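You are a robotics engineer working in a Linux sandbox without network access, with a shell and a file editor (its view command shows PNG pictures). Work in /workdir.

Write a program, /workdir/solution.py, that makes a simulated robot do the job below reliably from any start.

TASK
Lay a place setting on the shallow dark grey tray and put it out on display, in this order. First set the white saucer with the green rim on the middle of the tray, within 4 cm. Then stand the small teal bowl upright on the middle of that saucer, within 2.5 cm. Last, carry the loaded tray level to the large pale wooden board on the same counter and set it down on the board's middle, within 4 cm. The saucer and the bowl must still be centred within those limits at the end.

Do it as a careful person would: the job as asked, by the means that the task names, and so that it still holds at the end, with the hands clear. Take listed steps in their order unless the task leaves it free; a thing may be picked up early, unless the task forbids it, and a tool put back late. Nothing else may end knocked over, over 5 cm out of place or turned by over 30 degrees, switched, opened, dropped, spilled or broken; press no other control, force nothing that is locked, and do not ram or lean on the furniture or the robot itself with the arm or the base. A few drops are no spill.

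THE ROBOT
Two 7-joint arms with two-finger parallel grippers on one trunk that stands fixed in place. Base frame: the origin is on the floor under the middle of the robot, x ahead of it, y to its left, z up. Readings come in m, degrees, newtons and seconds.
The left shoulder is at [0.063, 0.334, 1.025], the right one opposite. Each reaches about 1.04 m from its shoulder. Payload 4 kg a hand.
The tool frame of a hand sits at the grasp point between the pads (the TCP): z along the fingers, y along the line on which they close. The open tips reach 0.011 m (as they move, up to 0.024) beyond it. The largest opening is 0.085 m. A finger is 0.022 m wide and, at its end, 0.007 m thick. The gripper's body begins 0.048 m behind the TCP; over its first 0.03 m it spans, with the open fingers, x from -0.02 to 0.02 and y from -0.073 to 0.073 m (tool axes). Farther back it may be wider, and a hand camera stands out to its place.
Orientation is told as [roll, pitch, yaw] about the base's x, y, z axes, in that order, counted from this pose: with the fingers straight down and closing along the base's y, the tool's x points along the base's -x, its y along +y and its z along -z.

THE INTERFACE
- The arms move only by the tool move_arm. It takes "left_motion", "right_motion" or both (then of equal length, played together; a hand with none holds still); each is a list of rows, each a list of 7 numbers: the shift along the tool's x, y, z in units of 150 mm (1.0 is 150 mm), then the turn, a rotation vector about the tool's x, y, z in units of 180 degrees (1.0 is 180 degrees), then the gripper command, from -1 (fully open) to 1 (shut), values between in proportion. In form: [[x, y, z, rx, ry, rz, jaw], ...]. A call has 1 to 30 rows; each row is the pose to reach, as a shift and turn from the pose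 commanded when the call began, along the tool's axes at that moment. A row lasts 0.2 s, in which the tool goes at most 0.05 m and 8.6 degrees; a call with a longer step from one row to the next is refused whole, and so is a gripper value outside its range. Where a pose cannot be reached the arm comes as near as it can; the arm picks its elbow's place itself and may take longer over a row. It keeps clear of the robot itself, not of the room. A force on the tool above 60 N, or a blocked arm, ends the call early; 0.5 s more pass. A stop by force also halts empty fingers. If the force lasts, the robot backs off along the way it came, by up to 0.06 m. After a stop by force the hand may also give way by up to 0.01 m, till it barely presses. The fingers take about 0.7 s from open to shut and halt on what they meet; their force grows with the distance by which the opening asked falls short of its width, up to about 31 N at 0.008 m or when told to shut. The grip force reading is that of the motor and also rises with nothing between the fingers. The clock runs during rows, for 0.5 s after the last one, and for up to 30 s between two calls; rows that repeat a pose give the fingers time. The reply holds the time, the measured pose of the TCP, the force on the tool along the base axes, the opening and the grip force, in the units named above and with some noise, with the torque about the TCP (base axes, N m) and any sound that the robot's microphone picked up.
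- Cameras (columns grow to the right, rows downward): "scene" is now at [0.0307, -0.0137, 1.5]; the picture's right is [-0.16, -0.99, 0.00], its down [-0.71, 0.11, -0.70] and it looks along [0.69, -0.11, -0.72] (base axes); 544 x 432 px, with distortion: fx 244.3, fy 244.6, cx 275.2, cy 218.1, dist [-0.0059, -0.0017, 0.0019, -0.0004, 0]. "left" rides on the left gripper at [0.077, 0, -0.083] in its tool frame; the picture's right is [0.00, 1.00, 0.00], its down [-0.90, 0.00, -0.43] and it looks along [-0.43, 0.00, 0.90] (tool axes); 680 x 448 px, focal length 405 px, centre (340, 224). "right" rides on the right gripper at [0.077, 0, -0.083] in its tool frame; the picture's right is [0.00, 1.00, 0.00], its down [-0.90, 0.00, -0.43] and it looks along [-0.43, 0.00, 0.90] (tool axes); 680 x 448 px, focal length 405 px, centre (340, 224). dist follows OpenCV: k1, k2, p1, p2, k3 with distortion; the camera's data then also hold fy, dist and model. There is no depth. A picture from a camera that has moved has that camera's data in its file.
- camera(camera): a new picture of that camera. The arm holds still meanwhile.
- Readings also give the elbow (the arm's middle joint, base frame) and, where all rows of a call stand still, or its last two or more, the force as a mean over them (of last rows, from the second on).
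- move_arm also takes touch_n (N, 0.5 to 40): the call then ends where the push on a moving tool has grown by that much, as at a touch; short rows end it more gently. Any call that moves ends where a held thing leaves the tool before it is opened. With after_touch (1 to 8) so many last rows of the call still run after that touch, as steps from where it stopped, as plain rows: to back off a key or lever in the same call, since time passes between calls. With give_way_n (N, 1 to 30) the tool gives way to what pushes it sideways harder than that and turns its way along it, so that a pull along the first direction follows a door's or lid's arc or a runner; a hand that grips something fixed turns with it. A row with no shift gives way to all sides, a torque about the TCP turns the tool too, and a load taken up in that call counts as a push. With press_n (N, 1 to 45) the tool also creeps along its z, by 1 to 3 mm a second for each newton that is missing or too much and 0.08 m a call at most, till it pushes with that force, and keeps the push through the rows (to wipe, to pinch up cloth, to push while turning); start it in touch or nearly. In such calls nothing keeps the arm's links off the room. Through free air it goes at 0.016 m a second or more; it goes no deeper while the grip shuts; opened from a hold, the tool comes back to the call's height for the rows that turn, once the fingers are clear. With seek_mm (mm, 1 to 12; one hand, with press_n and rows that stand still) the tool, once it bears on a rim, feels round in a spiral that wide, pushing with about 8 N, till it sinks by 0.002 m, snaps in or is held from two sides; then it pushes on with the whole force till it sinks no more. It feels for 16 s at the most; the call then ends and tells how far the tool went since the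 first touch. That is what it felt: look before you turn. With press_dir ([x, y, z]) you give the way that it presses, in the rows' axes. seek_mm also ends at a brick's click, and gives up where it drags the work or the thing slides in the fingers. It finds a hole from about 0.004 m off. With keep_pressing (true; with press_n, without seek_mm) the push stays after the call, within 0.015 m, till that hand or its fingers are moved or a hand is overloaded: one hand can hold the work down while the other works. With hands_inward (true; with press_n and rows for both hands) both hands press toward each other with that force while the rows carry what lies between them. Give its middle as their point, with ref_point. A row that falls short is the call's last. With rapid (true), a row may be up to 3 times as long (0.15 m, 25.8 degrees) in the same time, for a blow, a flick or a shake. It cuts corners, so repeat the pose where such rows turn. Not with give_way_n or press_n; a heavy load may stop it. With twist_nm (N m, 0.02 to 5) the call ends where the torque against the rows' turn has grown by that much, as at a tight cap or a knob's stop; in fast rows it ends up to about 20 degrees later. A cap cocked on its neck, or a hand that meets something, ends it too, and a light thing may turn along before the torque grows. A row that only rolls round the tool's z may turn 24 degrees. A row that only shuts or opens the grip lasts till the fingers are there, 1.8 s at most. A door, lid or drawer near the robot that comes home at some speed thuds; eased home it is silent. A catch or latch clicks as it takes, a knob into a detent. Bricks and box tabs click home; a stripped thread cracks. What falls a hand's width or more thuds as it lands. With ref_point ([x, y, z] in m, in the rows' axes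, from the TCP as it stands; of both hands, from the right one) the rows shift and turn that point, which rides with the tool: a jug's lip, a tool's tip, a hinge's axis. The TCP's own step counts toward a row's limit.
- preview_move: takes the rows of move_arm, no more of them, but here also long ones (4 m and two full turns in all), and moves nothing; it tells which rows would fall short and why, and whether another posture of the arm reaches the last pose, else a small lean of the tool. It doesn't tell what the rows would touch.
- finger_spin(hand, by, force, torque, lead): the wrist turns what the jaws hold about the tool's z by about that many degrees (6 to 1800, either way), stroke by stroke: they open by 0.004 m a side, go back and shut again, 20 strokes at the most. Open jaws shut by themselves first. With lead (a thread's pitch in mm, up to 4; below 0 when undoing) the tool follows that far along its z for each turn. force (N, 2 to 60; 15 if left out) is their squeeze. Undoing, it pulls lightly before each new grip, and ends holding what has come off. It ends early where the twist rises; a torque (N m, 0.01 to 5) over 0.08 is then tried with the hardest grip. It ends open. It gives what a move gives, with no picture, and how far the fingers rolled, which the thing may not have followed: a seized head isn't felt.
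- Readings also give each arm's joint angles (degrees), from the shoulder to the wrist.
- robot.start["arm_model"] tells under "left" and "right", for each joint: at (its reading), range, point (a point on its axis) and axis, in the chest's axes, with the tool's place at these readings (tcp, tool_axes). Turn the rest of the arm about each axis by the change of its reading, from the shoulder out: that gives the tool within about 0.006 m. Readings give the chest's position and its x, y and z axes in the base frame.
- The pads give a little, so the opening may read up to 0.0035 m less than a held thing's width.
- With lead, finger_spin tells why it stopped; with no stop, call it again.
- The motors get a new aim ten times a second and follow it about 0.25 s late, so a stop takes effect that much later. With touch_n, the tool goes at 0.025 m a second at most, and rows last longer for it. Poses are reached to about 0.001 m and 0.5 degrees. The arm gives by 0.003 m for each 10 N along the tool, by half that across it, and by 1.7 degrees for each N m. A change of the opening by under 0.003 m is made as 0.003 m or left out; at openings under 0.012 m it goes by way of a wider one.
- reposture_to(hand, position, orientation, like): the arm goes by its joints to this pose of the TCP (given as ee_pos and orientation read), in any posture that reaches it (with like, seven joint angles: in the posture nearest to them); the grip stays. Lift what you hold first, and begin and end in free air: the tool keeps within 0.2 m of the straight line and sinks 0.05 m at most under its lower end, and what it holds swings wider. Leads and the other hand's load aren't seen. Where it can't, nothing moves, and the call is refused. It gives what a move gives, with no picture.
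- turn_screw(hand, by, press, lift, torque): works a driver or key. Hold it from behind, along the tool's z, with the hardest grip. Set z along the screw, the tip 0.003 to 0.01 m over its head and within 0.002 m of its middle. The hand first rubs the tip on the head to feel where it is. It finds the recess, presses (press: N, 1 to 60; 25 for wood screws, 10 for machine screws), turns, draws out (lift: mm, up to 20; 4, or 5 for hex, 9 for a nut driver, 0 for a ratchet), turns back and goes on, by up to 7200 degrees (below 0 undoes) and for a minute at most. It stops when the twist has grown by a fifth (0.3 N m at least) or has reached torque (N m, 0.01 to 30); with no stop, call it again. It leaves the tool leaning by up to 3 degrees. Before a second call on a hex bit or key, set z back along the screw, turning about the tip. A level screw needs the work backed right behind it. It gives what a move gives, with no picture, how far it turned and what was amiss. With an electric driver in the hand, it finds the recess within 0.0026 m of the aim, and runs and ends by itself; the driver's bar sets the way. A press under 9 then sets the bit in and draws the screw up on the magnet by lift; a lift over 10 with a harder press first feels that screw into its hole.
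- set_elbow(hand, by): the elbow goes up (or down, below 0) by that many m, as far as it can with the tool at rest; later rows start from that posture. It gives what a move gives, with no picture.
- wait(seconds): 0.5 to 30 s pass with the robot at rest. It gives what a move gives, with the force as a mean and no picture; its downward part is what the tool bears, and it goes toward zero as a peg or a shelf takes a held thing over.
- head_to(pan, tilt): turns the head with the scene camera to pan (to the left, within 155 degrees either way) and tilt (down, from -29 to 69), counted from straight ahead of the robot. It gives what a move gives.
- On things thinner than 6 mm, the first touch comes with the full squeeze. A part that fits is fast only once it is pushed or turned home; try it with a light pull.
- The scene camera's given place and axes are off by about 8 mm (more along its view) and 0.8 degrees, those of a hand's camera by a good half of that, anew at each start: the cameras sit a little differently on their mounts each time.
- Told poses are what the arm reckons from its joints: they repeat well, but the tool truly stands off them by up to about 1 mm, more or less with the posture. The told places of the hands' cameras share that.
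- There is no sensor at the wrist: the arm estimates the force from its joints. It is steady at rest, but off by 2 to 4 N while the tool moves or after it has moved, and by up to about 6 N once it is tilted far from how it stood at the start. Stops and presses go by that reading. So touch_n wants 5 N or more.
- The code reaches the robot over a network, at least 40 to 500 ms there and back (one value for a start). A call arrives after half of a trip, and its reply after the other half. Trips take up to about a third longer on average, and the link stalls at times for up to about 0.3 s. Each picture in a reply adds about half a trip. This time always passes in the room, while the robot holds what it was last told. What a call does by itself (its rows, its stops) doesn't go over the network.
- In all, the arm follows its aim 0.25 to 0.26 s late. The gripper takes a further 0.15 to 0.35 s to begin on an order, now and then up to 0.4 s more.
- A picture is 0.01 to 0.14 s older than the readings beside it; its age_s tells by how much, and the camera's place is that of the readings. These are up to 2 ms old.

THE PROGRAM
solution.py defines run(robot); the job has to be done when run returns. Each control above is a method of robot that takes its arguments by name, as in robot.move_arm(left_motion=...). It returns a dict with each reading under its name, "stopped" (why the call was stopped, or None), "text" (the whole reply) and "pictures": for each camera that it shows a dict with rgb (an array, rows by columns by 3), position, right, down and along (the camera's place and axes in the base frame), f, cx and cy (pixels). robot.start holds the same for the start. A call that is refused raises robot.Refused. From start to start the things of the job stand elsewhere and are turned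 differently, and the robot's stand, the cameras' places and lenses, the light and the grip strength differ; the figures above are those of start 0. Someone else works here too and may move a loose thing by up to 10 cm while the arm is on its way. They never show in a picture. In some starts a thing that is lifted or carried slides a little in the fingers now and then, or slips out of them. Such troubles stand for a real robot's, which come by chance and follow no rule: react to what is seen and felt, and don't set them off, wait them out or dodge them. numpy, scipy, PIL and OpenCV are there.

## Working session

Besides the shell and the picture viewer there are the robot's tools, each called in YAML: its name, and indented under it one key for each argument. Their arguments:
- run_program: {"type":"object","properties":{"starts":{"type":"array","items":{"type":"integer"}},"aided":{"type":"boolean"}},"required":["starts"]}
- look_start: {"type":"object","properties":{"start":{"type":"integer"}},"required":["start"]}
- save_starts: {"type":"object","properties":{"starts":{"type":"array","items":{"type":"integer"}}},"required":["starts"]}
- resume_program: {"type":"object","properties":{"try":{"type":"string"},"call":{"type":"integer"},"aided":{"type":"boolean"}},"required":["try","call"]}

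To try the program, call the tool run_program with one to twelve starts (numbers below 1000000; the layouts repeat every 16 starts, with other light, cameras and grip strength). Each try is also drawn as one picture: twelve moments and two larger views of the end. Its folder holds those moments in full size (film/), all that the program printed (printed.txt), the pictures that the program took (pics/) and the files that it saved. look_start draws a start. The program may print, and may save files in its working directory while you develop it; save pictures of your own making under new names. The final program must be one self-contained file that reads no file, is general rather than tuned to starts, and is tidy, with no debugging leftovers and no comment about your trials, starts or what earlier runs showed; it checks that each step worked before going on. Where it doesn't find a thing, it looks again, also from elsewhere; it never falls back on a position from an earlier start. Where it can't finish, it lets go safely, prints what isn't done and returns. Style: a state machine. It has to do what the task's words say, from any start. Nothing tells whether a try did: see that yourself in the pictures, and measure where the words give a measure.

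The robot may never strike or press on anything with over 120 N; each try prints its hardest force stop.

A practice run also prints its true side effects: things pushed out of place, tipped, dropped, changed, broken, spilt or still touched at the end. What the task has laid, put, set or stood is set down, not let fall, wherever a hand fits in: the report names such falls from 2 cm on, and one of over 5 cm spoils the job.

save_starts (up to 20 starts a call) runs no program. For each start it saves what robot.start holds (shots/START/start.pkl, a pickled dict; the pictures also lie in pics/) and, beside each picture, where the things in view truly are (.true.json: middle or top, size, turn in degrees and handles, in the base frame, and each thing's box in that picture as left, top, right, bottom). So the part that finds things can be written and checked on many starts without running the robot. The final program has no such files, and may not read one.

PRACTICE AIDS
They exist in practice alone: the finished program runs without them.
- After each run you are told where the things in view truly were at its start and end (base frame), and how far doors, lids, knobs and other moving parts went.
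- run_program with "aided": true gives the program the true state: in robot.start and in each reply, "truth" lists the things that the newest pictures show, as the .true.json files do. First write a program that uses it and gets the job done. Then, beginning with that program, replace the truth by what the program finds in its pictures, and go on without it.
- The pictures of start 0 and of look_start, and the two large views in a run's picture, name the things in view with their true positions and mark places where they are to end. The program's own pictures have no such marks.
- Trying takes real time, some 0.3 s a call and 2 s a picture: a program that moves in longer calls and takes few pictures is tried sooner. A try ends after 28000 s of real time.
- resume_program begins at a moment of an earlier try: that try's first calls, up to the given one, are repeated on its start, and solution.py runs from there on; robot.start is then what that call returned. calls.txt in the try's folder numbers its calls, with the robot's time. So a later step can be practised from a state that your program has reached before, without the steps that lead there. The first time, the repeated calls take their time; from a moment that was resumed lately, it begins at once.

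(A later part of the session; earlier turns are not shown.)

```bash
cd /workdir; sed -n 481,930p solution.py
```

```text
    cosines = (np.einsum("ij,kij->k", tool[:3, :3], np.array(grips)[:, :3, :3]) - 1) / 2
    swings = np.degrees(np.arccos(np.clip(cosines, -1, 1)))
    return np.where(swings < 125, (swings / 70) ** 2, np.inf)


def put_choices(room, name, hand, tool, puts):
    """Tool poses that put the dish down on its goal, best first, for a hand that is at tool."""
    costs = put_costs(room, name, hand, puts) + swing_costs(tool, puts)
    return [dish_goal(room, name) @ puts[k] for k in np.argsort(costs) if costs[k] < np.inf]


def transfers(room, name):
    """Ways to move a dish to its goal, best first."""
    obstacles, opening, found = room.obstacles(without=[name]), take_opening(room, name), []
    for hand, (style_cost, takes, puts) in product(HANDS, dish_styles(name)):
        at_goal = put_costs(room, name, hand, puts)
        for take in takes:
            tool = room[name] @ take
            cost = style_cost + (at_goal + swing_costs(tool, puts)).min()
            if cost < np.inf:
                cost += hand_cost(hand, approach_keys(tool), opening, obstacles)
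            if cost < np.inf:
                found.append(Transfer(hand, take, puts, cost))
    return sorted(found, key=lambda plan: plan.cost)


def slides(room):
    """Ways to draw a saucer that lies on the tray to its middle, best first."""
    shift, found = dish_goal(room, "saucer")[:3, 3] - room["saucer"][:3, 3], []
    before, after = room.obstacles(without=["saucer"]), room.obstacles(without=["saucer", "bowl"])
    for hand, side, azimuth, pinch in product(HANDS, (1, -1), AZIMUTHS, (EDGE_PINCH, LAYING_PINCH)):
        grip = saucer_grip(azimuth, pinch, side)
        tool = room["saucer"] @ grip
        cost = (hand_cost(hand, approach_keys(tool), SCOOP_OPENING, before)
                + hand_cost(hand, approach_keys(moved(tool, shift)), SCOOP_OPENING, after))
        if cost < np.inf:
            found.append(Transfer(hand, grip, [grip], cost))
    return sorted(found, key=lambda plan: plan.cost)


def dish_route(room, name, hand, start, end, held):
    """Key poses from a lifted dish to its hover, as low as the things in between allow, or None.

    held is the dish's pose in the tool frame.
    """
    radius, height = (SAUCER_RADIUS, SAUCER_HEIGHT) if name == "saucer" else (BOWL_RADIUS, BOWL_HEIGHT)
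    profile = ((radius, height), (0.8 * radius, 0.4 * height), (0.6 * radius, 0), (0.3 * radius, 0))
    shell = np.array([heading(a) * r + UP * z for a in range(0, 360, 20) for r, z in profile])
    shell = np.column_stack([placed(held, shell), np.zeros(len(shell))])
    obstacles = room.obstacles(without=[name])
    for_dish = [(gap, min(wanted, 0.02)) for gap, wanted in obstacles]
    way = end[:3, 3] - start[:3, 3]
    across = np.cross(UP, way) / max(np.hypot(*way[:2]), 0.01)
    routes = []
    for aside, lift in product((0, 0.06, -0.06, 0.12, -0.12), (0, 0.025, 0.05, 0.08)):
        first = pose(start[:3, 3] + 0.45 * way + across * aside, blend(start, end, 0.15)[:3, :3])
        second = pose(start[:3, 3] + 0.8 * way + across * aside / 2, blend(start, end, 0.8)[:3, :3])
        first[2, 3], second[2, 3] = max(start[2, 3], end[2, 3]) + lift, end[2, 3] + lift
        keys = [raised(start, lift), first, second, end]
        poses = densified([start] + keys, step=0.02)[1:]
        cost = hand_cost(hand, poses, 0.004, obstacles) + crowding(shell, poses, for_dish)
        routes.append((cost + 4 * abs(aside) + 25 * lift, keys))
    cost, keys = min(routes, key=lambda route: route[0])
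    return keys if cost < np.inf else None


CARRY_Z = COUNTER_Z + BOARD_HEIGHT + 0.016


def tray_keys(room, yaw):
    """The tray's poses on its way: where it is, lifted, over the board and on it."""
    tray, (x, y) = room["tray"], room["board"][:2, 3]
    return [tray, level_pose(*tray[:2, 3], CARRY_Z, yaw_of(tray)), level_pose(x, y, CARRY_Z, yaw),
            level_pose(x, y, COUNTER_Z + BOARD_HEIGHT, yaw)]


def hauls(room):
    """Ways to carry the tray by two opposite walls with the arms uncrossed, best first."""
    tray = room["tray"]
    around = room.obstacles(without=["tray", "saucer", "bowl"])
    load = [(SOLIDS[name](room[name]), 0.012) for name in ("saucer", "bowl")]
    edge = np.array([[*(TRAY_HALF * np.clip(heading(a)[:2] * 1.5, -1, 1)), TRAY_HEIGHT, 0]
                     for a in range(0, 360, 10)])
    found = []
    for swing in range(-75, 76, 15):
        yaw = yaw_of(tray) + swing
        keys = tray_keys(room, yaw)
        way = densified(keys, step=0.1, swing=20)
        askew = abs((yaw - yaw_of(room["board"]) + 45) % 90 - 45)
        common = crowding(edge, densified(keys)[1:], around[1:]) + (swing / 45) ** 2 + (askew / 45) ** 2
        for wall, slide in product(range(0, 360, 90), (0, 0.035, -0.035)):
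            grips, cost = {}, common + 12 * abs(slide)
            for hand, azimuth in zip(HANDS, (wall, wall + 180)):
                if cost < np.inf:
                    part, grips[hand] = best_tray_grip(hand, azimuth, slide, way, around, load)
                    cost += part
            if cost < np.inf and all((p @ (grips["left"] - grips["right"]))[1, 3] > 0 for p in keys):
                found.append(Haul(grips, yaw, cost))
    return sorted(found, key=lambda plan: plan.cost)


def best_tray_grip(hand, azimuth, slide, way, around, load):
    """The cost and the pose of the best lean for one hand at one wall, over the tray's whole way."""
    radius = TRAY_HALF[azimuth // 90 % 2] - 0.0015
    options = []
    for side, lean in product((1, -1), (10, 25, 40, 55)):
        grip = rim_grip(azimuth, radius, TRAY_HEIGHT, 90, 0.0145, side, side * lean)
        grip = moved(grip, slide * heading(azimuth + 90))
        coming = approach_keys(way[0] @ grip)
        poses = coming + [p @ grip for p in way[1:]] + approach_keys(way[-1] @ grip)[:2]
        cost = hand_cost(hand, poses, TAKE_OPENING["tray"], around) + (lean / 70) ** 2
        if cost < np.inf:
            cost += crowding(hand_spheres(TAKE_OPENING["tray"]), densified(coming[1:], step=0.015), load)
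        options.append((cost, grip))
    return min(options, key=lambda option: option[0])


# ---------------------------------------------------------------------------------- pictures

BALL = np.array([unit(v) for v in product((-1, 0, 1), repeat=3) if any(v)])


def robot_parts(readings):
    """Groups of spheres (x, y, z, radius) whose convex hulls cover both arms.

    Each comes with the name of the camera that cannot see it, if any.
    """
    parts = []
    for hand in HANDS:
        tool = tool_pose(readings[f"{hand}_ee_pos"], *readings[f"{hand}_orientation"])
        own = hand_spheres(readings[f"{hand}_finger_gap"])
        spheres = np.column_stack([placed(tool, own[:, :3]), own[:, 3] + 0.002])
        fingers = spheres[:24].reshape(6, 2, 2, 4)
        parts += [(None, fingers[k:k + 2, :, side].reshape(-1, 4)) for k in range(5) for side in (0, 1)]
        shoulder, elbow = [*SHOULDER * [1, SIDE[hand], 1], 0.11], [*readings[f"{hand}_elbow"], 0.085]
        wrist = [*backed(tool, WRIST_TO_TCP)[:3, 3], 0.07]
        parts += [(hand, np.array(part)) for part in (spheres[24:], [wrist, elbow], [elbow, shoulder])]
    return parts


class View:
    """A picture, its camera, and which of its pixels the robot doesn't cover."""

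    def __init__(self, camera, picture, readings, mounts):
        self.camera, self.mounts = camera, mounts
        axes = np.column_stack([picture[axis] for axis in ("right", "down", "along")])
        self.told = pose(picture["position"], Rotation.from_matrix(axes).as_matrix())
        self.focus = np.array([picture["f"], picture.get("fy", picture["f"])])
        self.centre = np.array([picture["cx"], picture["cy"]])
        self.distortion = picture.get("dist", np.zeros(5))
        self.rgb = np.float32(picture["rgb"])
        if camera != "scene":
            self.rgb = cv2.GaussianBlur(self.rgb, (0, 0), 1.0)
        self.clear = np.ones(self.rgb.shape[:2], np.float32)
        for unseen_by, part in robot_parts(readings):
            if unseen_by != camera:
                self.cover(self.clear, (part[:, None, :3] + part[:, None, 3:] * BALL).reshape(-1, 3))

    @property
    def eye(self):
        return self.told @ self.mounts[self.camera]

    def pixels(self, points):
        """Where points show in the picture; far outside it for those behind the camera."""
        p = local(self.eye, points)
        x, y = np.moveaxis(np.clip(p[..., :2] / np.maximum(p[..., 2:], 1e-4), -3, 3), -1, 0)
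        k1, k2, p1, p2, k3 = self.distortion
        r2 = np.minimum(x * x + y * y, 4)
        radial = 1 + r2 * (k1 + r2 * (k2 + r2 * k3))
        bent = [x * radial + 2 * p1 * x * y + p2 * (r2 + 2 * x * x),
                y * radial + 2 * p2 * x * y + p1 * (r2 + 2 * y * y)]
        return np.stack(bent, -1) * self.focus + self.centre

    def cover(self, mask, points):
        """Blanks the convex hull of points in a mask."""
        ahead = points[local(self.eye, points)[:, 2] > 0.01]
        if len(ahead) > 2:
            cv2.fillConvexPoly(mask, cv2.convexHull(np.int32(np.round(self.pixels(ahead)))), 0)

    def sample(self, points, hiding=()):
        """The colours at a 2-D array of points, and whether each is in sight.

        hiding holds the corners of things that stand in front.
        """
        clear = self.clear.copy()
        for corners in hiding:
            self.cover(clear, corners)
        where = np.float32(self.pixels(points))
        colours = cv2.remap(self.rgb, where, None, cv2.INTER_LINEAR, borderMode=cv2.BORDER_REPLICATE)
        return colours, cv2.remap(clear, where, None, cv2.INTER_LINEAR) > 0.99


def grid(low, high, z, cell):
    """The points of a level grid, x by row and y by column."""
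    x, y = np.meshgrid(*(np.arange(a, b, cell) for a, b in zip(low, high)), indexing="ij")
    return np.stack([x, y, np.full_like(x, z)], -1)


def blurred(image, sigma):
    return cv2.GaussianBlur(np.float32(image), (0, 0), sigma)


def brightness(colours):
    return np.log(colours.mean(-1) + 12)


def speckle(colours, cell):
    """How much a level picture varies in its calmest direction: high on granite, low on plain
    things and on their straight edges."""
    along, across = np.gradient(blurred(brightness(colours), 0.0014 / cell))
    a, b, c = (blurred(p, 0.005 / cell) for p in (along ** 2, across ** 2, along * across))
    return np.sqrt(np.maximum((a + b) / 2 - np.hypot((a - b) / 2, c), 0)) * 0.002 / cell


def granite_matches(views, cell=0.002, half=14, reach=22):
    """Spots of the counter that two views share, as (view, view, point in one, point in other)."""
    points = grid((0.22, -0.62), (0.98, 0.72), COUNTER_Z, cell)
    sheets = []
    for view in views:
        colours, seen = view.sample(points)
        detail = blurred(brightness(colours), 0.9) - blurred(brightness(colours), 4)
        usable = blurred(seen & (speckle(colours, cell) > 0.012), half / 2) > 0.85
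        sheets.append((detail * seen, usable))
    matches, far = [], half + reach
    for first, second in combinations(range(len(views)), 2):
        shared = sheets[first][1] & sheets[second][1]
        for i, j in np.argwhere(shared[far:-far:half, far:-far:half]) * half + far:
            patch = sheets[first][0][i - half:i + half + 1, j - half:j + half + 1]
            area = sheets[second][0][i - far:i + far + 1, j - far:j + far + 1]
            score = cv2.matchTemplate(area, patch, cv2.TM_CCOEFF_NORMED)
            a, b = np.unravel_index(score.argmax(), score.shape)
            if score[a, b] > 0.5 and 0 < min(a, b) and max(a, b) < 2 * reach:
                shift = np.array([a - reach + summit(score[a - 1:a + 2, b]),
                                  b - reach + summit(score[a, b - 1:b + 2]), 0])
                matches.append((first, second, points[i, j], points[i, j] + shift * cell))
    return matches


def summit(three):
    """Where a parabola through three values peaks, counted from the middle one."""
    return (three[2] - three[0]) / (2 * (2 * three[1] - three[0] - three[2]) + 1e-9)


def mount_errors(views):
    """How each camera sits on its mount, such that all views agree on the granite's pattern."""
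    spread = np.outer([1, 0.55, 0.55], np.repeat([0.008, 0.014], 3)).ravel()  # m and rad, by camera
    matches = granite_matches(views)
    which = np.array([m[:2] for m in matches], int).reshape(-1, 2)
    rays = np.array([[local(views[k].eye, p) for k, p in zip(m[:2], m[2:])] for m in matches])

    def mounts(values):
        return {camera: pose(v[:3], Rotation.from_rotvec(v[3:]).as_matrix())
                for camera, v in zip(CAMERAS, (values * spread).reshape(3, 6))}

    def misfit(values, tolerance):
        guess = mounts(values)
        eyes = np.array([view.told @ guess[view.camera] for view in views])[which]
        along = np.einsum("nkij,nkj->nki", eyes[..., :3, :3], rays.reshape(-1, 2, 3))
        spots = eyes[..., :2, 3] + along[..., :2] * (COUNTER_Z - eyes[..., 2:3, 3]) / along[..., 2:]
        gaps = (spots[:, 0] - spots[:, 1]) / tolerance
        softened = gaps / (1 + (gaps ** 2).sum(-1, keepdims=True)) ** 0.45
        return np.concatenate([softened.ravel() * tolerance / 0.002, values])

    values = np.zeros(18)
    for tolerance in (0.02, 0.006, 0.002):
        values = least_squares(misfit, values, args=(tolerance,)).x
    return mounts(values)


def counter_front(views, cell=0.002):
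    """The x of the long straight edge at which the dark granite begins."""
    points, votes = grid((0.2, -0.3), (0.5, 0.6), COUNTER_Z, cell), 0
    for view in views:
        colours, seen = view.sample(points)
        darkening = -gaussian_filter1d(brightness(colours), 1.5, axis=0, order=1)
        granite_beyond = np.roll(seen & (speckle(colours, cell) > 0.005), -10, axis=0)
        votes += (np.clip(darkening, -0.08, 0.08) * seen * granite_beyond).sum(1)
    return points[votes.argmax(), 0, 0]


# ---------------------------------------------------------------------------- finding things

RING = np.array([heading(a) for a in range(0, 360, 6)])


def rings(*profile):
    return np.vstack([RING * radius + UP * z for radius, z in profile])


def slabs(*profile):
    quadrants = list(product((1, -1), repeat=2))
    return np.array([[*(half * signs), z] for half, z in profile for signs in quadrants])


# The corners of each thing's convex hull, in the order in which things can rest on each other.
CORNERS = {
    "board": slabs((BOARD_HALF, BOARD_HEIGHT), (BOARD_HALF, 0)),
    "tray": slabs((TRAY_HALF + 0.004, TRAY_HEIGHT), (TRAY_HALF - 0.003, 0)),
    "saucer": rings((SAUCER_RADIUS - 0.001, SAUCER_HEIGHT), (0.0755, 0.018), (0.048, 0)),
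    "bowl": rings((BOWL_RADIUS, BOWL_HEIGHT), (0.051, 0.03), (0.040, 0.012), (0.03, 0)),
    "cup": rings((CUP_RADIUS - 0.001, CUP_HEIGHT), (0.030, 0)),
}
BEDS = {"board": BOARD_HEIGHT, "tray": TRAY_FLOOR, "saucer": SAUCER_WELL}
PERCH_Z = COUNTER_Z + CUP_HEIGHT
SQUARED = {"board": BOARD_HALF, "tray": TRAY_HALF}


def top_of(name):
    return CORNERS[name][0, 2]


def surface(name, points):
    """The height of a thing's upper side at points in its frame; far down where it isn't."""
    if name in SQUARED:
        inside = (SQUARED[name] - np.abs(points[:, :2])).min(1)
        height = np.where(inside > 0.006, TRAY_FLOOR, TRAY_HEIGHT) if name == "tray" else BOARD_HEIGHT
        return np.where(inside > 0, height, -1.0)
    radii = np.hypot(*points[:, :2].T)
    return np.interp(radii, [0.048, SAUCER_RADIUS], [SAUCER_WELL, SAUCER_HEIGHT], right=-1)


def underside(name):
    """Points on which a thing can rest, in its frame."""
    if name in SQUARED:
        half = SQUARED[name] - 0.006
        return grid(-half, half + 1e-6, 0.0, half.min() / 12).reshape(-1, 3)
    radii, _, heights = CORNERS[name][::len(RING)][::-1].T
    return rings(*((r, np.interp(r, radii - 0.003, heights)) for r in np.arange(0, radii[-1], 0.005)))


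def bases(name, others):
    """Those of the others on which a thing can rest."""
    lower = list(BEDS)[:list(CORNERS).index(name)]
    return {base: others[base] for base in lower if base in others and not is_perched(others[base])}


def seated(name, frame, others):
    """The pose in which a thing rests lowest at this place and yaw; level if it nearly balances."""
    if name == "saucer" and is_perched(frame):
        return frame
    flat = level_pose(*frame[:2, 3], COUNTER_Z, yaw_of(frame))
    under = underside(name)
    needed = -under[:, 2]
    for base, there in bases(name, others).items():
        points = local(there, placed(flat, under))
        needed = np.maximum(needed, surface(base, points) - points[:, 2])
    lifts = np.column_stack([np.ones(len(under)), under[:, :2], -under[:, :2]])
    lowest = linprog([1] + [0.006] * 4, -lifts, -needed, bounds=[(0, None)] + [(0, 0.5)] * 4).x
    height, (slope_x, slope_y) = lowest[0], lowest[1:3] - lowest[3:]
    return flat @ pose(UP * height, Rotation.from_rotvec([slope_y, -slope_x, 0]).as_matrix())


def ramp(values, low, high):
    return np.clip((values - low) / (high - low), 0, 1)


def likeness(name, colours, roughness):
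    """A measure that is higher by one or more on a thing than next to it."""
    red, green, blue = np.moveaxis(colours + 12, -1, 0)
    if name == "bowl":
        return np.maximum(np.minimum(green, blue) - red - np.abs(green - blue) / 2, -10) / 35
    if name == "cup":
        return ramp((green - blue) / green, 0.25, 0.45) * np.maximum(red - blue - 30, 0) / 100
    if name == "board":
        wooden = np.maximum(ramp(green - blue, 0, 15), green > 235)
        return np.minimum(green, 200) / 70 * (0.5 + 0.5 * wooden)
    if name == "saucer":
        return np.sqrt(np.minimum(green, blue)) / 4
    return -np.log(roughness + 0.004 + 0.04 * ramp(np.ptp(colours, axis=-1), 45, 75)) / 0.9


def sightings(name, views, z, low, high, cell=0.003):
    """Level poses at height z where the pictures best match a thing seen from above."""
    points = grid(np.subtract(low, 0.25), np.add(high, 0.25), z + top_of(name) - 0.004, cell)
    evidence = count = 1e-6
    for view in views:
        colours, seen = view.sample(points)
        roughness = np.minimum(speckle(colours, cell) + ramp(colours[..., 1], 120, 900), 0.03)
        trait = likeness(name, colours, roughness)
        if name == "tray":
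            trait = np.maximum(trait, -np.log(0.026) / 0.9)
        around = blurred(trait * seen, 0.04 / cell) / (blurred(seen, 0.04 / cell) + 1e-6)
        evidence, count = evidence + (trait - around) * seen, count + seen
    evidence = np.float32(evidence / np.sqrt(np.maximum(count, 1)))
    reach = np.ceil(np.hypot(*CORNERS[name][0, :2]) / cell + 9) * cell
    stencil = grid((-reach, -reach), (reach + cell / 2, reach + cell / 2), 0.0, cell)
    allowed = np.all((points[..., :2] > low) & (points[..., :2] < high), axis=-1)
    found = []
    for yaw in range(0, 180, 5) if name in SQUARED else [0]:
        if name in SQUARED:
            depth = (SQUARED[name] - np.abs(stencil @ turn(UP, yaw))[..., :2]).min(-1)
        else:
            depth = CORNERS[name][0, 0] - np.linalg.norm(stencil, axis=-1)
        if name == "saucer":
            on = (np.abs(depth - 0.0025) < 0.0025) | (np.abs(depth - 0.017) < 0.002)
            off = (np.abs(depth - 0.0095) < 0.003) | (np.abs(depth + 0.005) < 0.003)
        else:
            on, off = (depth > 0) & (depth < 0.03), (depth < 0) & (depth > -0.024)
        match = cv2.filter2D(evidence, -1, np.float32(on / on.sum() - off / off.sum()))
        for _ in range(2):
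            best = np.unravel_index(np.where(allowed, match, -np.inf).argmax(), match.shape)
            found.append((match[best], level_pose(*points[best][:2], z, yaw)))
            cv2.circle(match, (int(best[1]), int(best[0])), int(0.04 / cell), -9, -1)
    distinct = []
    for _, frame in sorted(found, key=lambda item: -item[0]):
        if all(offset(frame, kept) > 0.03 or angle_between(frame, kept) % 165 > 20 for kept in distinct):
            distinct.append(frame)
    return distinct[:3]


def outline(view, name, frame, spacing=0.002):
    """Points and outward normals of a thing's silhouette, cast on the level of its top."""
    eye, z = view.eye[:3, 3], placed(frame, UP * top_of(name))[2]
    rays = placed(frame, CORNERS[name]) - eye
    cast = eye + rays * (z - eye[2]) / np.minimum(rays[:, 2:], -0.005)
    hull = cast[cv2.convexHull(np.float32(cast[:, :2]), returnPoints=False)[:, 0]]
    sides = np.roll(hull, -1, axis=0) - hull
    lengths = np.linalg.norm(sides, axis=1)
    ends = np.cumsum(lengths)
    marks = np.arange(0, ends[-1], spacing)
    side = np.searchsorted(ends, marks, side="right")
    along = sides[side] / lengths[side, None]
    return hull[side] + along * (marks - (ends - lengths)[side])[:, None], np.cross(along, UP)


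OFFSETS = np.arange(-45, 46) * 0.001
LEVER = 0.17  # A turn counts as the shift that it makes this far from the middle.


def falling_edges(strip):
    steps = [-gaussian_filter1d(strip, sigma, axis=1, order=1) * sigma * 2.5 for sigma in (1.3, 3.0)]
    return np.maximum(np.tanh(np.mean(steps, axis=0)), -0.3)


def edge_table(view, name, frame, hiding):
    """For each point of a thing's outline, how much each offset outward looks like its edge.

    Returns the table, the points' weights, and how a shift (x, y, yaw) of the thing moves them.
    """
    points, normals = outline(view, name, frame)
    colours, seen = view.sample(points[:, None] + normals[:, None] * OFFSETS[:, None], hiding)
    lengthwise = gaussian_filter1d(np.log(colours + 12), 1.0, axis=0, order=1, mode="wrap")
    roughness = np.sqrt(gaussian_filter1d((lengthwise ** 2).mean(-1), 4, axis=0, mode="wrap"))
    table = falling_edges(likeness(name, colours, roughness))
    if name == "tray" and frame[2, 3] > COUNTER_Z + 0.005:
        table = np.maximum(table, falling_edges(-likeness("board", colours, roughness)))
    seen = cv2.erode(np.uint8(seen), np.ones((5, 9), np.uint8)) > 0
    sharpness = np.linalg.norm(view.pixels(points + normals * 0.001) - view.pixels(points), axis=1)
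    weights = seen[:, len(OFFSETS) // 2] * np.clip(sharpness, 0.2, 1.0)
    levers = np.cross(points - frame[:3, 3], normals)[:, 2] / LEVER
```

```bash
cd /workdir; sed -n 931,1379p solution.py
```

```text
    return np.where(seen, table, 0), weights, np.column_stack([normals[:, :2], levers])


def nudged(name, views, frame, others, reach, step):
    """The pose within reach (m) of a guess that best meets a thing's edges, and how well the part
    of its outline that is in sight then fits, from 0 to 1."""
    top = frame[2, 3] + top_of(name)
    hiding = [placed(there, CORNERS[other]) for other, there in others.items()
              if other != name and there[2, 3] + top_of(other) > top + 0.004]
    tables = [edge_table(view, name, frame, hiding) for view in views if view.eye[2, 3] > top + 0.03]
    if sum(np.count_nonzero(weights) for _, weights, _ in tables) < 25:
        return frame, 0.0
    table, weights, moves = (np.concatenate(part) for part in zip(*tables))
    table, weights, moves = table[weights > 0], weights[weights > 0], moves[weights > 0]
    steps = np.arange(-reach, reach + step / 2, step)
    shifts = np.array(list(product(steps, steps, steps[abs(steps) < 0.017] if name in SQUARED else [0])))
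    columns = np.round(np.interp(shifts @ moves.T, OFFSETS, range(len(OFFSETS)))).astype(int)
    table = gaussian_filter1d(table, step * 400, axis=1)
    scores = table[np.arange(len(table)), columns] @ weights / weights.sum()
    best = np.argmax(scores - 2 * np.linalg.norm(shifts, axis=1))
    x, y, swing = shifts[best]
    axes = turn(UP, np.degrees(swing / LEVER)) @ frame[:3, :3]
    return pose(frame[:3, 3] + [x, y, 0], axes), scores[best]


def polished(name, views, frame, others):
    for reach, step in ((0.006, 0.001), (0.002, 0.0005)):
        frame, quality = nudged(name, views, frame, others, reach, step)
        frame = seated(name, frame, others)
    return frame, quality


def fitted(name, views, guess, others):
    """Draws a rough guess onto a thing's edges and rests it on what is under it."""
    frame, _ = nudged(name, views, guess, others, 0.028, 0.004)
    frame, _ = nudged(name, views, frame, others, 0.012, 0.002)
    for _ in range(3):
        before, frame = frame, seated(name, frame, others)
        if distance(before, frame) < 0.002:
            break
        frame, _ = nudged(name, views, frame, others, 0.021, 0.003)
    return polished(name, views, frame, others)


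def search(name, views, others, low, high):
    """The best pose of a thing within level bounds, and its fit."""
    levels = [COUNTER_Z] + [PERCH_Z] * (name == "saucer")
    for base, there in bases(name, others).items():
        if np.abs(np.subtract(levels, there[2, 3] + BEDS[base])).min() > 0.014:
            levels.append(there[2, 3] + BEDS[base])
    guesses = [guess for z in levels for guess in sightings(name, views, z, low, high)]
    return max((fitted(name, views, guess, others) for guess in guesses), key=lambda found: found[1])


class Eyes:
    """Takes pictures and keeps the room's things up to date."""

    GOOD_FIT = 0.3

    def __init__(self, robot, arms, room):
        self.robot, self.arms, self.room = robot, arms, room
        self.mounts = {camera: np.eye(4) for camera in CAMERAS}

    def view(self, camera):
        picture = self.robot.camera(camera=camera)["pictures"][camera]
        return View(camera, picture, self.arms.readings, self.mounts)

    def calibrate(self, views):
        self.mounts.update(mount_errors(views))
        self.room.front = counter_front(views)

    def find(self, name, views, others, last, low, high):
        """A thing's pose and its fit: about the last one, unless another is clearly better."""
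        frame, quality = search(name, views, others, low, high)
        if last is None:
            return frame, quality
        kept, kept_quality = polished(name, views, seated(name, last, others), others)
        if kept_quality > max(quality - 0.12, self.GOOD_FIT):
            return kept, kept_quality
        return frame @ level_pose(0, 0, 0, 180 * (angle_between(last, frame) > 90)), quality

    def survey(self, views):
        """Searches the whole counter; returns the names of the things of the job that it missed."""
        last, things, front = self.room.things, {}, self.room.front
        for name in ("board", "tray", "saucer", "bowl", "cup"):
            if name == "cup" and is_perched(things["saucer"]):
                continue
            low, high = (front, -0.64), (front + COUNTER_DEPTH - CORNERS[name][0, 0], 0.66)
            things[name], _ = self.find(name, views, things, last.get(name), low, high)
        fits = {name: polished(name, views, frame, things) for name, frame in things.items()}
        self.room.things = {name: frame for name, (frame, fit) in fits.items() if fit > self.GOOD_FIT}
        if "saucer" in self.room.things and is_perched(self.room["saucer"]):
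            self.room.things["cup"] = level_pose(*self.room["saucer"][:2, 3], COUNTER_Z)
        elif "cup" in last:
            self.room.things.setdefault("cup", last["cup"])
        return [name for name in things if name not in self.room.things and name != "cup"]

    def relocate(self, name, views):
        """Finds a thing again near its place; returns how far it has gone, infinite if it isn't seen."""
        before, things = self.room[name], self.room.things
        low, high = before[:2, 3] - 0.14, before[:2, 3] + 0.14
        frame, quality = self.find(name, views, things, before, low, high)
        if quality < self.GOOD_FIT:
            return np.inf
        things[name] = frame
        return distance(before, frame) + 0.002 * angle_between(before, frame)


# ----------------------------------------------------------------------------- state machine

class Job:
    """The states of the job. Each state's method returns the name of the next state."""

    MAX_ROUNDS = 16
    # What is laid on what, the limit of the task, and the offset above which it is redone (m).
    STEPS = (("saucer", "tray", 0.04, 0.028), ("bowl", "saucer", 0.025, 0.015),
             ("tray", "board", 0.04, 0.025))
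    # Where the hands look from: x, the y between them, and the pitch and yaw of the left one.
    FORWARD_VIEWS = ((0.41, 0.10, 10, 180), (0.47, 0.17, 25, 180), (0.57, 0.17, 45, 180),
                     (0.52, -0.17, 35, 180))
    TURNED_VIEWS = ((0.50, 0.17, 20, 90), (0.44, 0.17, 0, 20))

    def __init__(self, robot):
        self.robot, self.arms, self.room = robot, Arms(robot), Room()
        self.eyes = Eyes(robot, self.arms, self.room)
        self.rounds = self.closer_looks = 0
        self.undone = {name for name, *_ in self.STEPS}
        self.name = self.plan = self.held = self.put = None

    def run(self):
        state = "set_up"
        while state != "end":
            print(f"{self.arms.readings['t']:6.1f} s  {state}")
            try:
                state = getattr(self, state)()
            except Exception as trouble:  # Whatever went wrong, the hands have to let go safely.
                print(f"  setback: {trouble}")
                self.rounds += 1
                state = "end" if state == "let_go" else "let_go"
        for name, base, *_ in self.STEPS:
            if name in self.undone:
                print(f"NOT DONE: the {name} is not confirmed on the middle of the {base}")
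        if not self.undone:
            print("done")

    # Looking and choosing.

    def set_up(self):
        """Calibrates the cameras on the counter's pattern and finds the things."""
        self.arms.turn_head(-5, 45)
        for hand in HANDS:
            self.arms.rest(hand)
        views = [self.eyes.view("scene"), *self.sweep(self.FORWARD_VIEWS + self.TURNED_VIEWS, 0.0)]
        for hand in HANDS:
            self.arms.rest(hand)
        self.eyes.calibrate(views)
        return "look_closer" if self.eyes.survey(views) else "choose"

    def sweep(self, stations, aside):
        """Pictures from both hands at each station, or from as near to it as they come."""
        views = []
        for x, y, pitch, yaw in stations:
            self.arms.glide({hand: [lookout(hand, x, y + aside, pitch, yaw)] for hand in HANDS})
            if self.arms.readings["stopped"]:
                raise Setback(self.arms.readings["stopped"])
            views += [self.eyes.view(hand) for hand in HANDS]
        return views

    def look(self):
        """The scene camera alone will do as long as the faint tray is where it is expected."""
        self.park()
        expected = self.room["tray"]
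        missing = self.eyes.survey([self.eyes.view("scene")])
        return "look_closer" if missing or distance(self.room["tray"], expected) > 0.01 else "choose"

    def look_closer(self):
        """Looks with the hands too, from other places each time."""
        self.park()
        views = self.sweep(self.FORWARD_VIEWS, (0.0, 0.06, -0.06)[self.closer_looks % 3])
        self.closer_looks += 1
        self.park()
        missing = self.eyes.survey(views + [self.eyes.view("scene")])
        if missing:
            raise Setback(f"not found: {', '.join(missing)}")
        return "choose"

    def choose(self):
        """Measures all steps and turns to the first that is not done, or not well enough."""
        self.rounds += 1
        to_do, self.undone = [], set()
        for name, base, limit, wanted in self.STEPS:
            miss = self.miss(name, base)
            print(f"  {name} on the {base}: " + (f"{miss * 1000:.0f} mm off" if miss < np.inf else "no"))
            if miss > limit:
                self.undone.add(name)
            if miss > (wanted if self.rounds <= self.MAX_ROUNDS // 2 else limit):
                to_do.append(name)
        if "saucer" in to_do and not self.undone & {"saucer", "bowl"}:
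            to_do.remove("saucer")  # Within its limit, it is left alone once it bears the bowl.
        if not to_do or self.rounds > self.MAX_ROUNDS:
            return "end"
        self.name = to_do[0]
        self.undone.add(self.name)
        if self.name == "saucer" and is_within(self.room["saucer"], self.room["tray"]):
            return "slide_saucer"
        return "take_tray" if self.name == "tray" else "take_dish"

    def miss(self, name, base):
        """How far a thing is from the middle of its base; infinite if it doesn't rest flat on it."""
        x, y, z = local(self.room[base], self.room[name][:3, 3])
        flat = self.room[name][:3, 2] @ self.room[base][:3, 2] > np.cos(np.radians(8))
        rests = flat and abs(z - BEDS[base]) < 0.006 and np.hypot(x, y) < 0.15
        return np.hypot(x, y) if rests else np.inf

    def has_stayed(self, name, hands, tolerance):
        """Looks at a thing again and tells whether it is seen within tolerance of where it was."""
        gone = self.eyes.relocate(name, [self.eyes.view(camera) for camera in ("scene", *hands)])
        if gone > tolerance:
            print(f"  the {name} is not where it was")
        return gone <= tolerance

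    # Moving empty hands.

    def travel(self, targets):
        routes = {}
        for hand, target in targets.items():
            choices = free_routes(self.room, hand, self.arms.aim[hand], target, self.arms.opening[hand])
            routes[hand] = next((r for r in choices if self.arms.can_follow({hand: r})), None)
            if routes[hand] is None:
                raise Setback(f"no free way for the {hand} hand")
        self.arms.go(routes)

    def park(self):
        away = [hand for hand in HANDS if distance(self.arms.aim[hand], parked(hand)) > 0.02]
        if away:
            self.travel({hand: parked(hand) for hand in away})
        for hand in HANDS:
            self.arms.rest(hand)

    def close_in(self, name, grips, opening):
        """Brings open fingers around a thing's rim, looking on the way; False if it has moved."""
        def key(index):
            return {hand: [approach_keys(self.room[name] @ grip)[index]] for hand, grip in grips.items()}

        self.arms.opening.update({hand: opening for hand in grips})
        self.travel({hand: keys[0] for hand, keys in key(0).items()})
        if not self.has_stayed(name, grips, 0.02):
            return False
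        self.arms.go(key(1), step=0.02, touch_n=12)
        if not self.has_stayed(name, grips, 0.012):
            self.arms.go({hand: [raised(self.arms.aim[hand], 0.06)] for hand in grips})
            return False
        before, at = key(1), key(2)
        routes = {hand: before[hand] + at[hand] for hand in grips}
        stopped = self.arms.glide(routes, step=0.005, touch_n=7)
        if stopped and any(distance(self.arms.aim[hand], at[hand][0]) > 0.005 for hand in grips):
            raise Setback(f"the fingers met something on the way to the {name}")
        return True

    def pinch(self, hands):
        self.arms.set_fingers(hands, 0)
        self.check_hold(hands)

    def check_hold(self, hands):
        if not all(self.arms.holds(hand) for hand in hands):
            raise Setback(f"the {self.name} is not in the fingers")

    def back_off(self, hands):
        keys = {hand: approach_keys(self.arms.aim[hand]) for hand in hands}
        self.arms.glide({hand: [keys[hand][1]] for hand in hands}, step=0.012)
        self.arms.glide({hand: [keys[hand][0]] for hand in hands}, step=0.025)

    # The saucer and the bowl.

    def take_dish(self):
        """Pinches the dish by its rim and lifts it."""
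        name, room = self.name, self.room
        for plan in transfers(room, name)[:12]:
            take = room[name] @ plan.take
            put = put_choices(room, name, plan.hand, take, plan.puts)[0]
            if self.arms.can_follow({plan.hand: [*approach_keys(take), raised(put, HOVER[name]), put]}):
                break
        else:
            raise Setback(f"no grip for the {name}")
        self.plan, hand = plan, plan.hand
        if not self.close_in(name, {hand: plan.take}, take_opening(room, name)):
            return "look_closer"
        self.pinch([hand])
        self.held, lift = np.linalg.inv(plan.take), 0.04
        if name == "saucer":
            self.held = np.linalg.inv(saucer_grip(0, FULL_PINCH, np.sign(plan.take[2, 1])))
            lift = 0.022 if is_perched(room[name]) else HOVER[name]
        self.arms.go({hand: [raised(self.arms.aim[hand], lift)]}, step=0.008)
        self.check_hold([hand])
        return "carry_dish"

    def carry_dish(self):
        """Brings the dish over its base, and follows the base if that has been moved."""
        name, hand = self.name, self.plan.hand
        base = "tray" if name == "saucer" else "saucer"
        for _ in range(4):
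            start, goal = self.arms.aim[hand], dish_goal(self.room, name)
            for put in put_choices(self.room, name, hand, start, self.plan.puts)[:6]:
                keys = dish_route(self.room, name, hand, start, raised(put, HOVER[name]), self.held)
                if keys and self.arms.can_follow({hand: keys + [put]}):
                    break
            else:
                raise Setback(f"no way to the {base}")
            self.arms.go({hand: keys}, step=0.02, swing=4)
            self.check_hold([hand])
            self.room.things[name] = self.arms.aim[hand] @ self.held
            if self.has_stayed(base, [hand], 0.015):
                self.put = moved(put, dish_goal(self.room, name)[:3, 3] - goal[:3, 3])
                return "lay_saucer" if name == "saucer" else "stand_bowl"
            self.arms.go({hand: [raised(self.arms.aim[hand], 0.02)]}, step=0.01)
            for thing in ("tray", "saucer") if name == "bowl" else ("tray",):
                self.has_stayed(thing, [hand], 0.015)
        raise Setback(f"the {base} isn't found")

    def lay_saucer(self):
        """Touches down with the far edge, then lets the near rim ride down on the lower finger."""
        hand = self.plan.hand
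        self.arms.go({hand: [raised(self.put, HOVER["saucer"])]}, step=0.01)
        self.arms.glide({hand: [raised(self.put, 0.028)]}, step=0.005, touch_n=9)
        self.arms.set_fingers([hand], LEAVE_OPENING["saucer"])
        self.arms.glide({hand: [self.put]}, step=0.004, touch_n=6)
        return "leave_dish"

    def slide_saucer(self):
        """Draws a saucer that lies on the tray to its middle, along with what stands on it."""
        room = self.room
        for plan in slides(room)[:12]:
            if self.arms.can_follow({plan.hand: approach_keys(room["saucer"] @ plan.take)}):
                break
        else:
            raise Setback("no grip for the saucer")
        self.plan, hand = plan, plan.hand
        if not self.close_in("saucer", {hand: plan.take}, SCOOP_OPENING):
            return "look_closer"
        self.pinch([hand])
        shift = dish_goal(room, "saucer")[:3, 3] - room["saucer"][:3, 3]
        self.arms.glide({hand: [moved(self.arms.aim[hand], shift * [1, 1, 0])]}, step=0.004, touch_n=12)
        self.arms.set_fingers([hand], SCOOP_OPENING)
        return "leave_dish"

    def stand_bowl(self):
        """Lowers till a touch; one that comes early is tried again more firmly."""
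        hand = self.plan.hand
        self.arms.go({hand: [raised(self.put, HOVER["bowl"])]}, step=0.01)
        for touch in (5, 9):
            if self.arms.aim[hand][2, 3] > self.put[2, 3] + 0.008:
                self.arms.glide({hand: [raised(self.put, -0.004)]}, step=0.003, touch_n=touch)
        self.arms.set_fingers([hand], LEAVE_OPENING["bowl"])
        return "leave_dish"

    def leave_dish(self):
        self.room.things[self.name] = dish_goal(self.room, self.name)
        self.back_off([self.plan.hand])
        return "look"

    # The tray.

    def take_tray(self):
        """Pinches two opposite walls and lifts the tray level to just above the board's height."""
        for plan in hauls(self.room)[:12]:
            way = densified(tray_keys(self.room, plan.yaw), step=0.15)
            routes = {hand: approach_keys(way[0] @ grip) + [p @ grip for p in way[1:]]
                      for hand, grip in plan.grips.items()}
            if self.arms.can_follow(routes):
                break
        else:
            raise Setback("no grip for the tray")
        self.plan = plan
        if not self.close_in("tray", plan.grips, TAKE_OPENING["tray"]):
            return "look_closer"
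        self.pinch(HANDS)
        self.held = {hand: np.linalg.inv(self.room["tray"]) @ self.arms.aim[hand] for hand in HANDS}
        self.move_tray(tray_keys(self.room, plan.yaw)[1], step=0.008)
        return "carry_tray"

    def hands_at(self, tray_poses):
        """The poses of both hands that go with these poses of the tray that they hold."""
        return {hand: [p @ grip for p in tray_poses] for hand, grip in self.held.items()}

    def move_tray(self, end, step):
        start = self.room["tray"]
        way = [blend(start, end, s) for s in eased(int(1.5 * steps_needed(start, end, step, 4)) + 1)]
        stopped = self.arms.play(self.hands_at(way + [end]))
        self.follow_tray()
        if stopped:
            raise Setback(stopped)
        self.check_hold(HANDS)

    def follow_tray(self):
        """Moves the tray and its load in the room to where the hands have taken them."""
        by_hand = [self.arms.aim[hand] @ np.linalg.inv(grip) for hand, grip in self.held.items()]
        change = blend(*by_hand, 0.5) @ np.linalg.inv(self.room["tray"])
        self.room.things.update({name: change @ self.room[name] for name in ("tray", "saucer", "bowl")})

    def carry_tray(self):
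        """Brings the tray over the board, and follows the board if that has been moved."""
        for _ in range(4):
            over, down = tray_keys(self.room, self.plan.yaw)[2:]
            if not self.arms.can_follow(self.hands_at([over, down])):
                raise Setback("the board is out of reach with this grip")
            self.move_tray(over, step=0.028)
            if self.has_stayed("board", HANDS, 0.012):
                return "lower_tray"
        raise Setback("the board isn't found")

    def lower_tray(self):
        """Lowers both hands till a touch, then a hand that is still high by itself."""
        down = raised(tray_keys(self.room, self.plan.yaw)[3], -0.002)
        routes = self.hands_at([down])
        self.arms.glide(routes, step=0.003, touch_n=7)
        for hand, (end,) in routes.items():
            if self.arms.aim[hand][2, 3] > end[2, 3] + 0.005:
                self.arms.glide({hand: [end]}, step=0.002, touch_n=5)
        self.follow_tray()
        self.arms.set_fingers(HANDS, LEAVE_OPENING["tray"])
        self.back_off(HANDS)
        return "look"

    # Trouble.

    def let_go(self):
        """Sets down whatever is held, opens, and brings the hands up clear of the things."""
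        holding = [hand for hand in HANDS if self.arms.holds(hand)]
        shut = [hand for hand in HANDS if self.arms.opening[hand] == 0]
        if holding:
            self.sink(holding, 0.15)
        if shut:
            self.arms.set_fingers(shut, LEAVE_OPENING[self.name])
        if holding and self.name == "saucer":
            self.sink(holding, 0.03)
        low = [hand for hand in HANDS if self.arms.aim[hand][2, 3] < COUNTER_Z + 0.16]
        if low:
            self.back_off(low)
        if self.rounds > self.MAX_ROUNDS:
            return "end"
        return "set_up" if self.room.front is None else "look_closer"

    def sink(self, hands, depth):
        routes = {hand: [raised(self.arms.aim[hand], -depth)] for hand in hands}
        self.arms.glide(routes, step=0.004, touch_n=6)


def run(robot):
    Job(robot).run()
```

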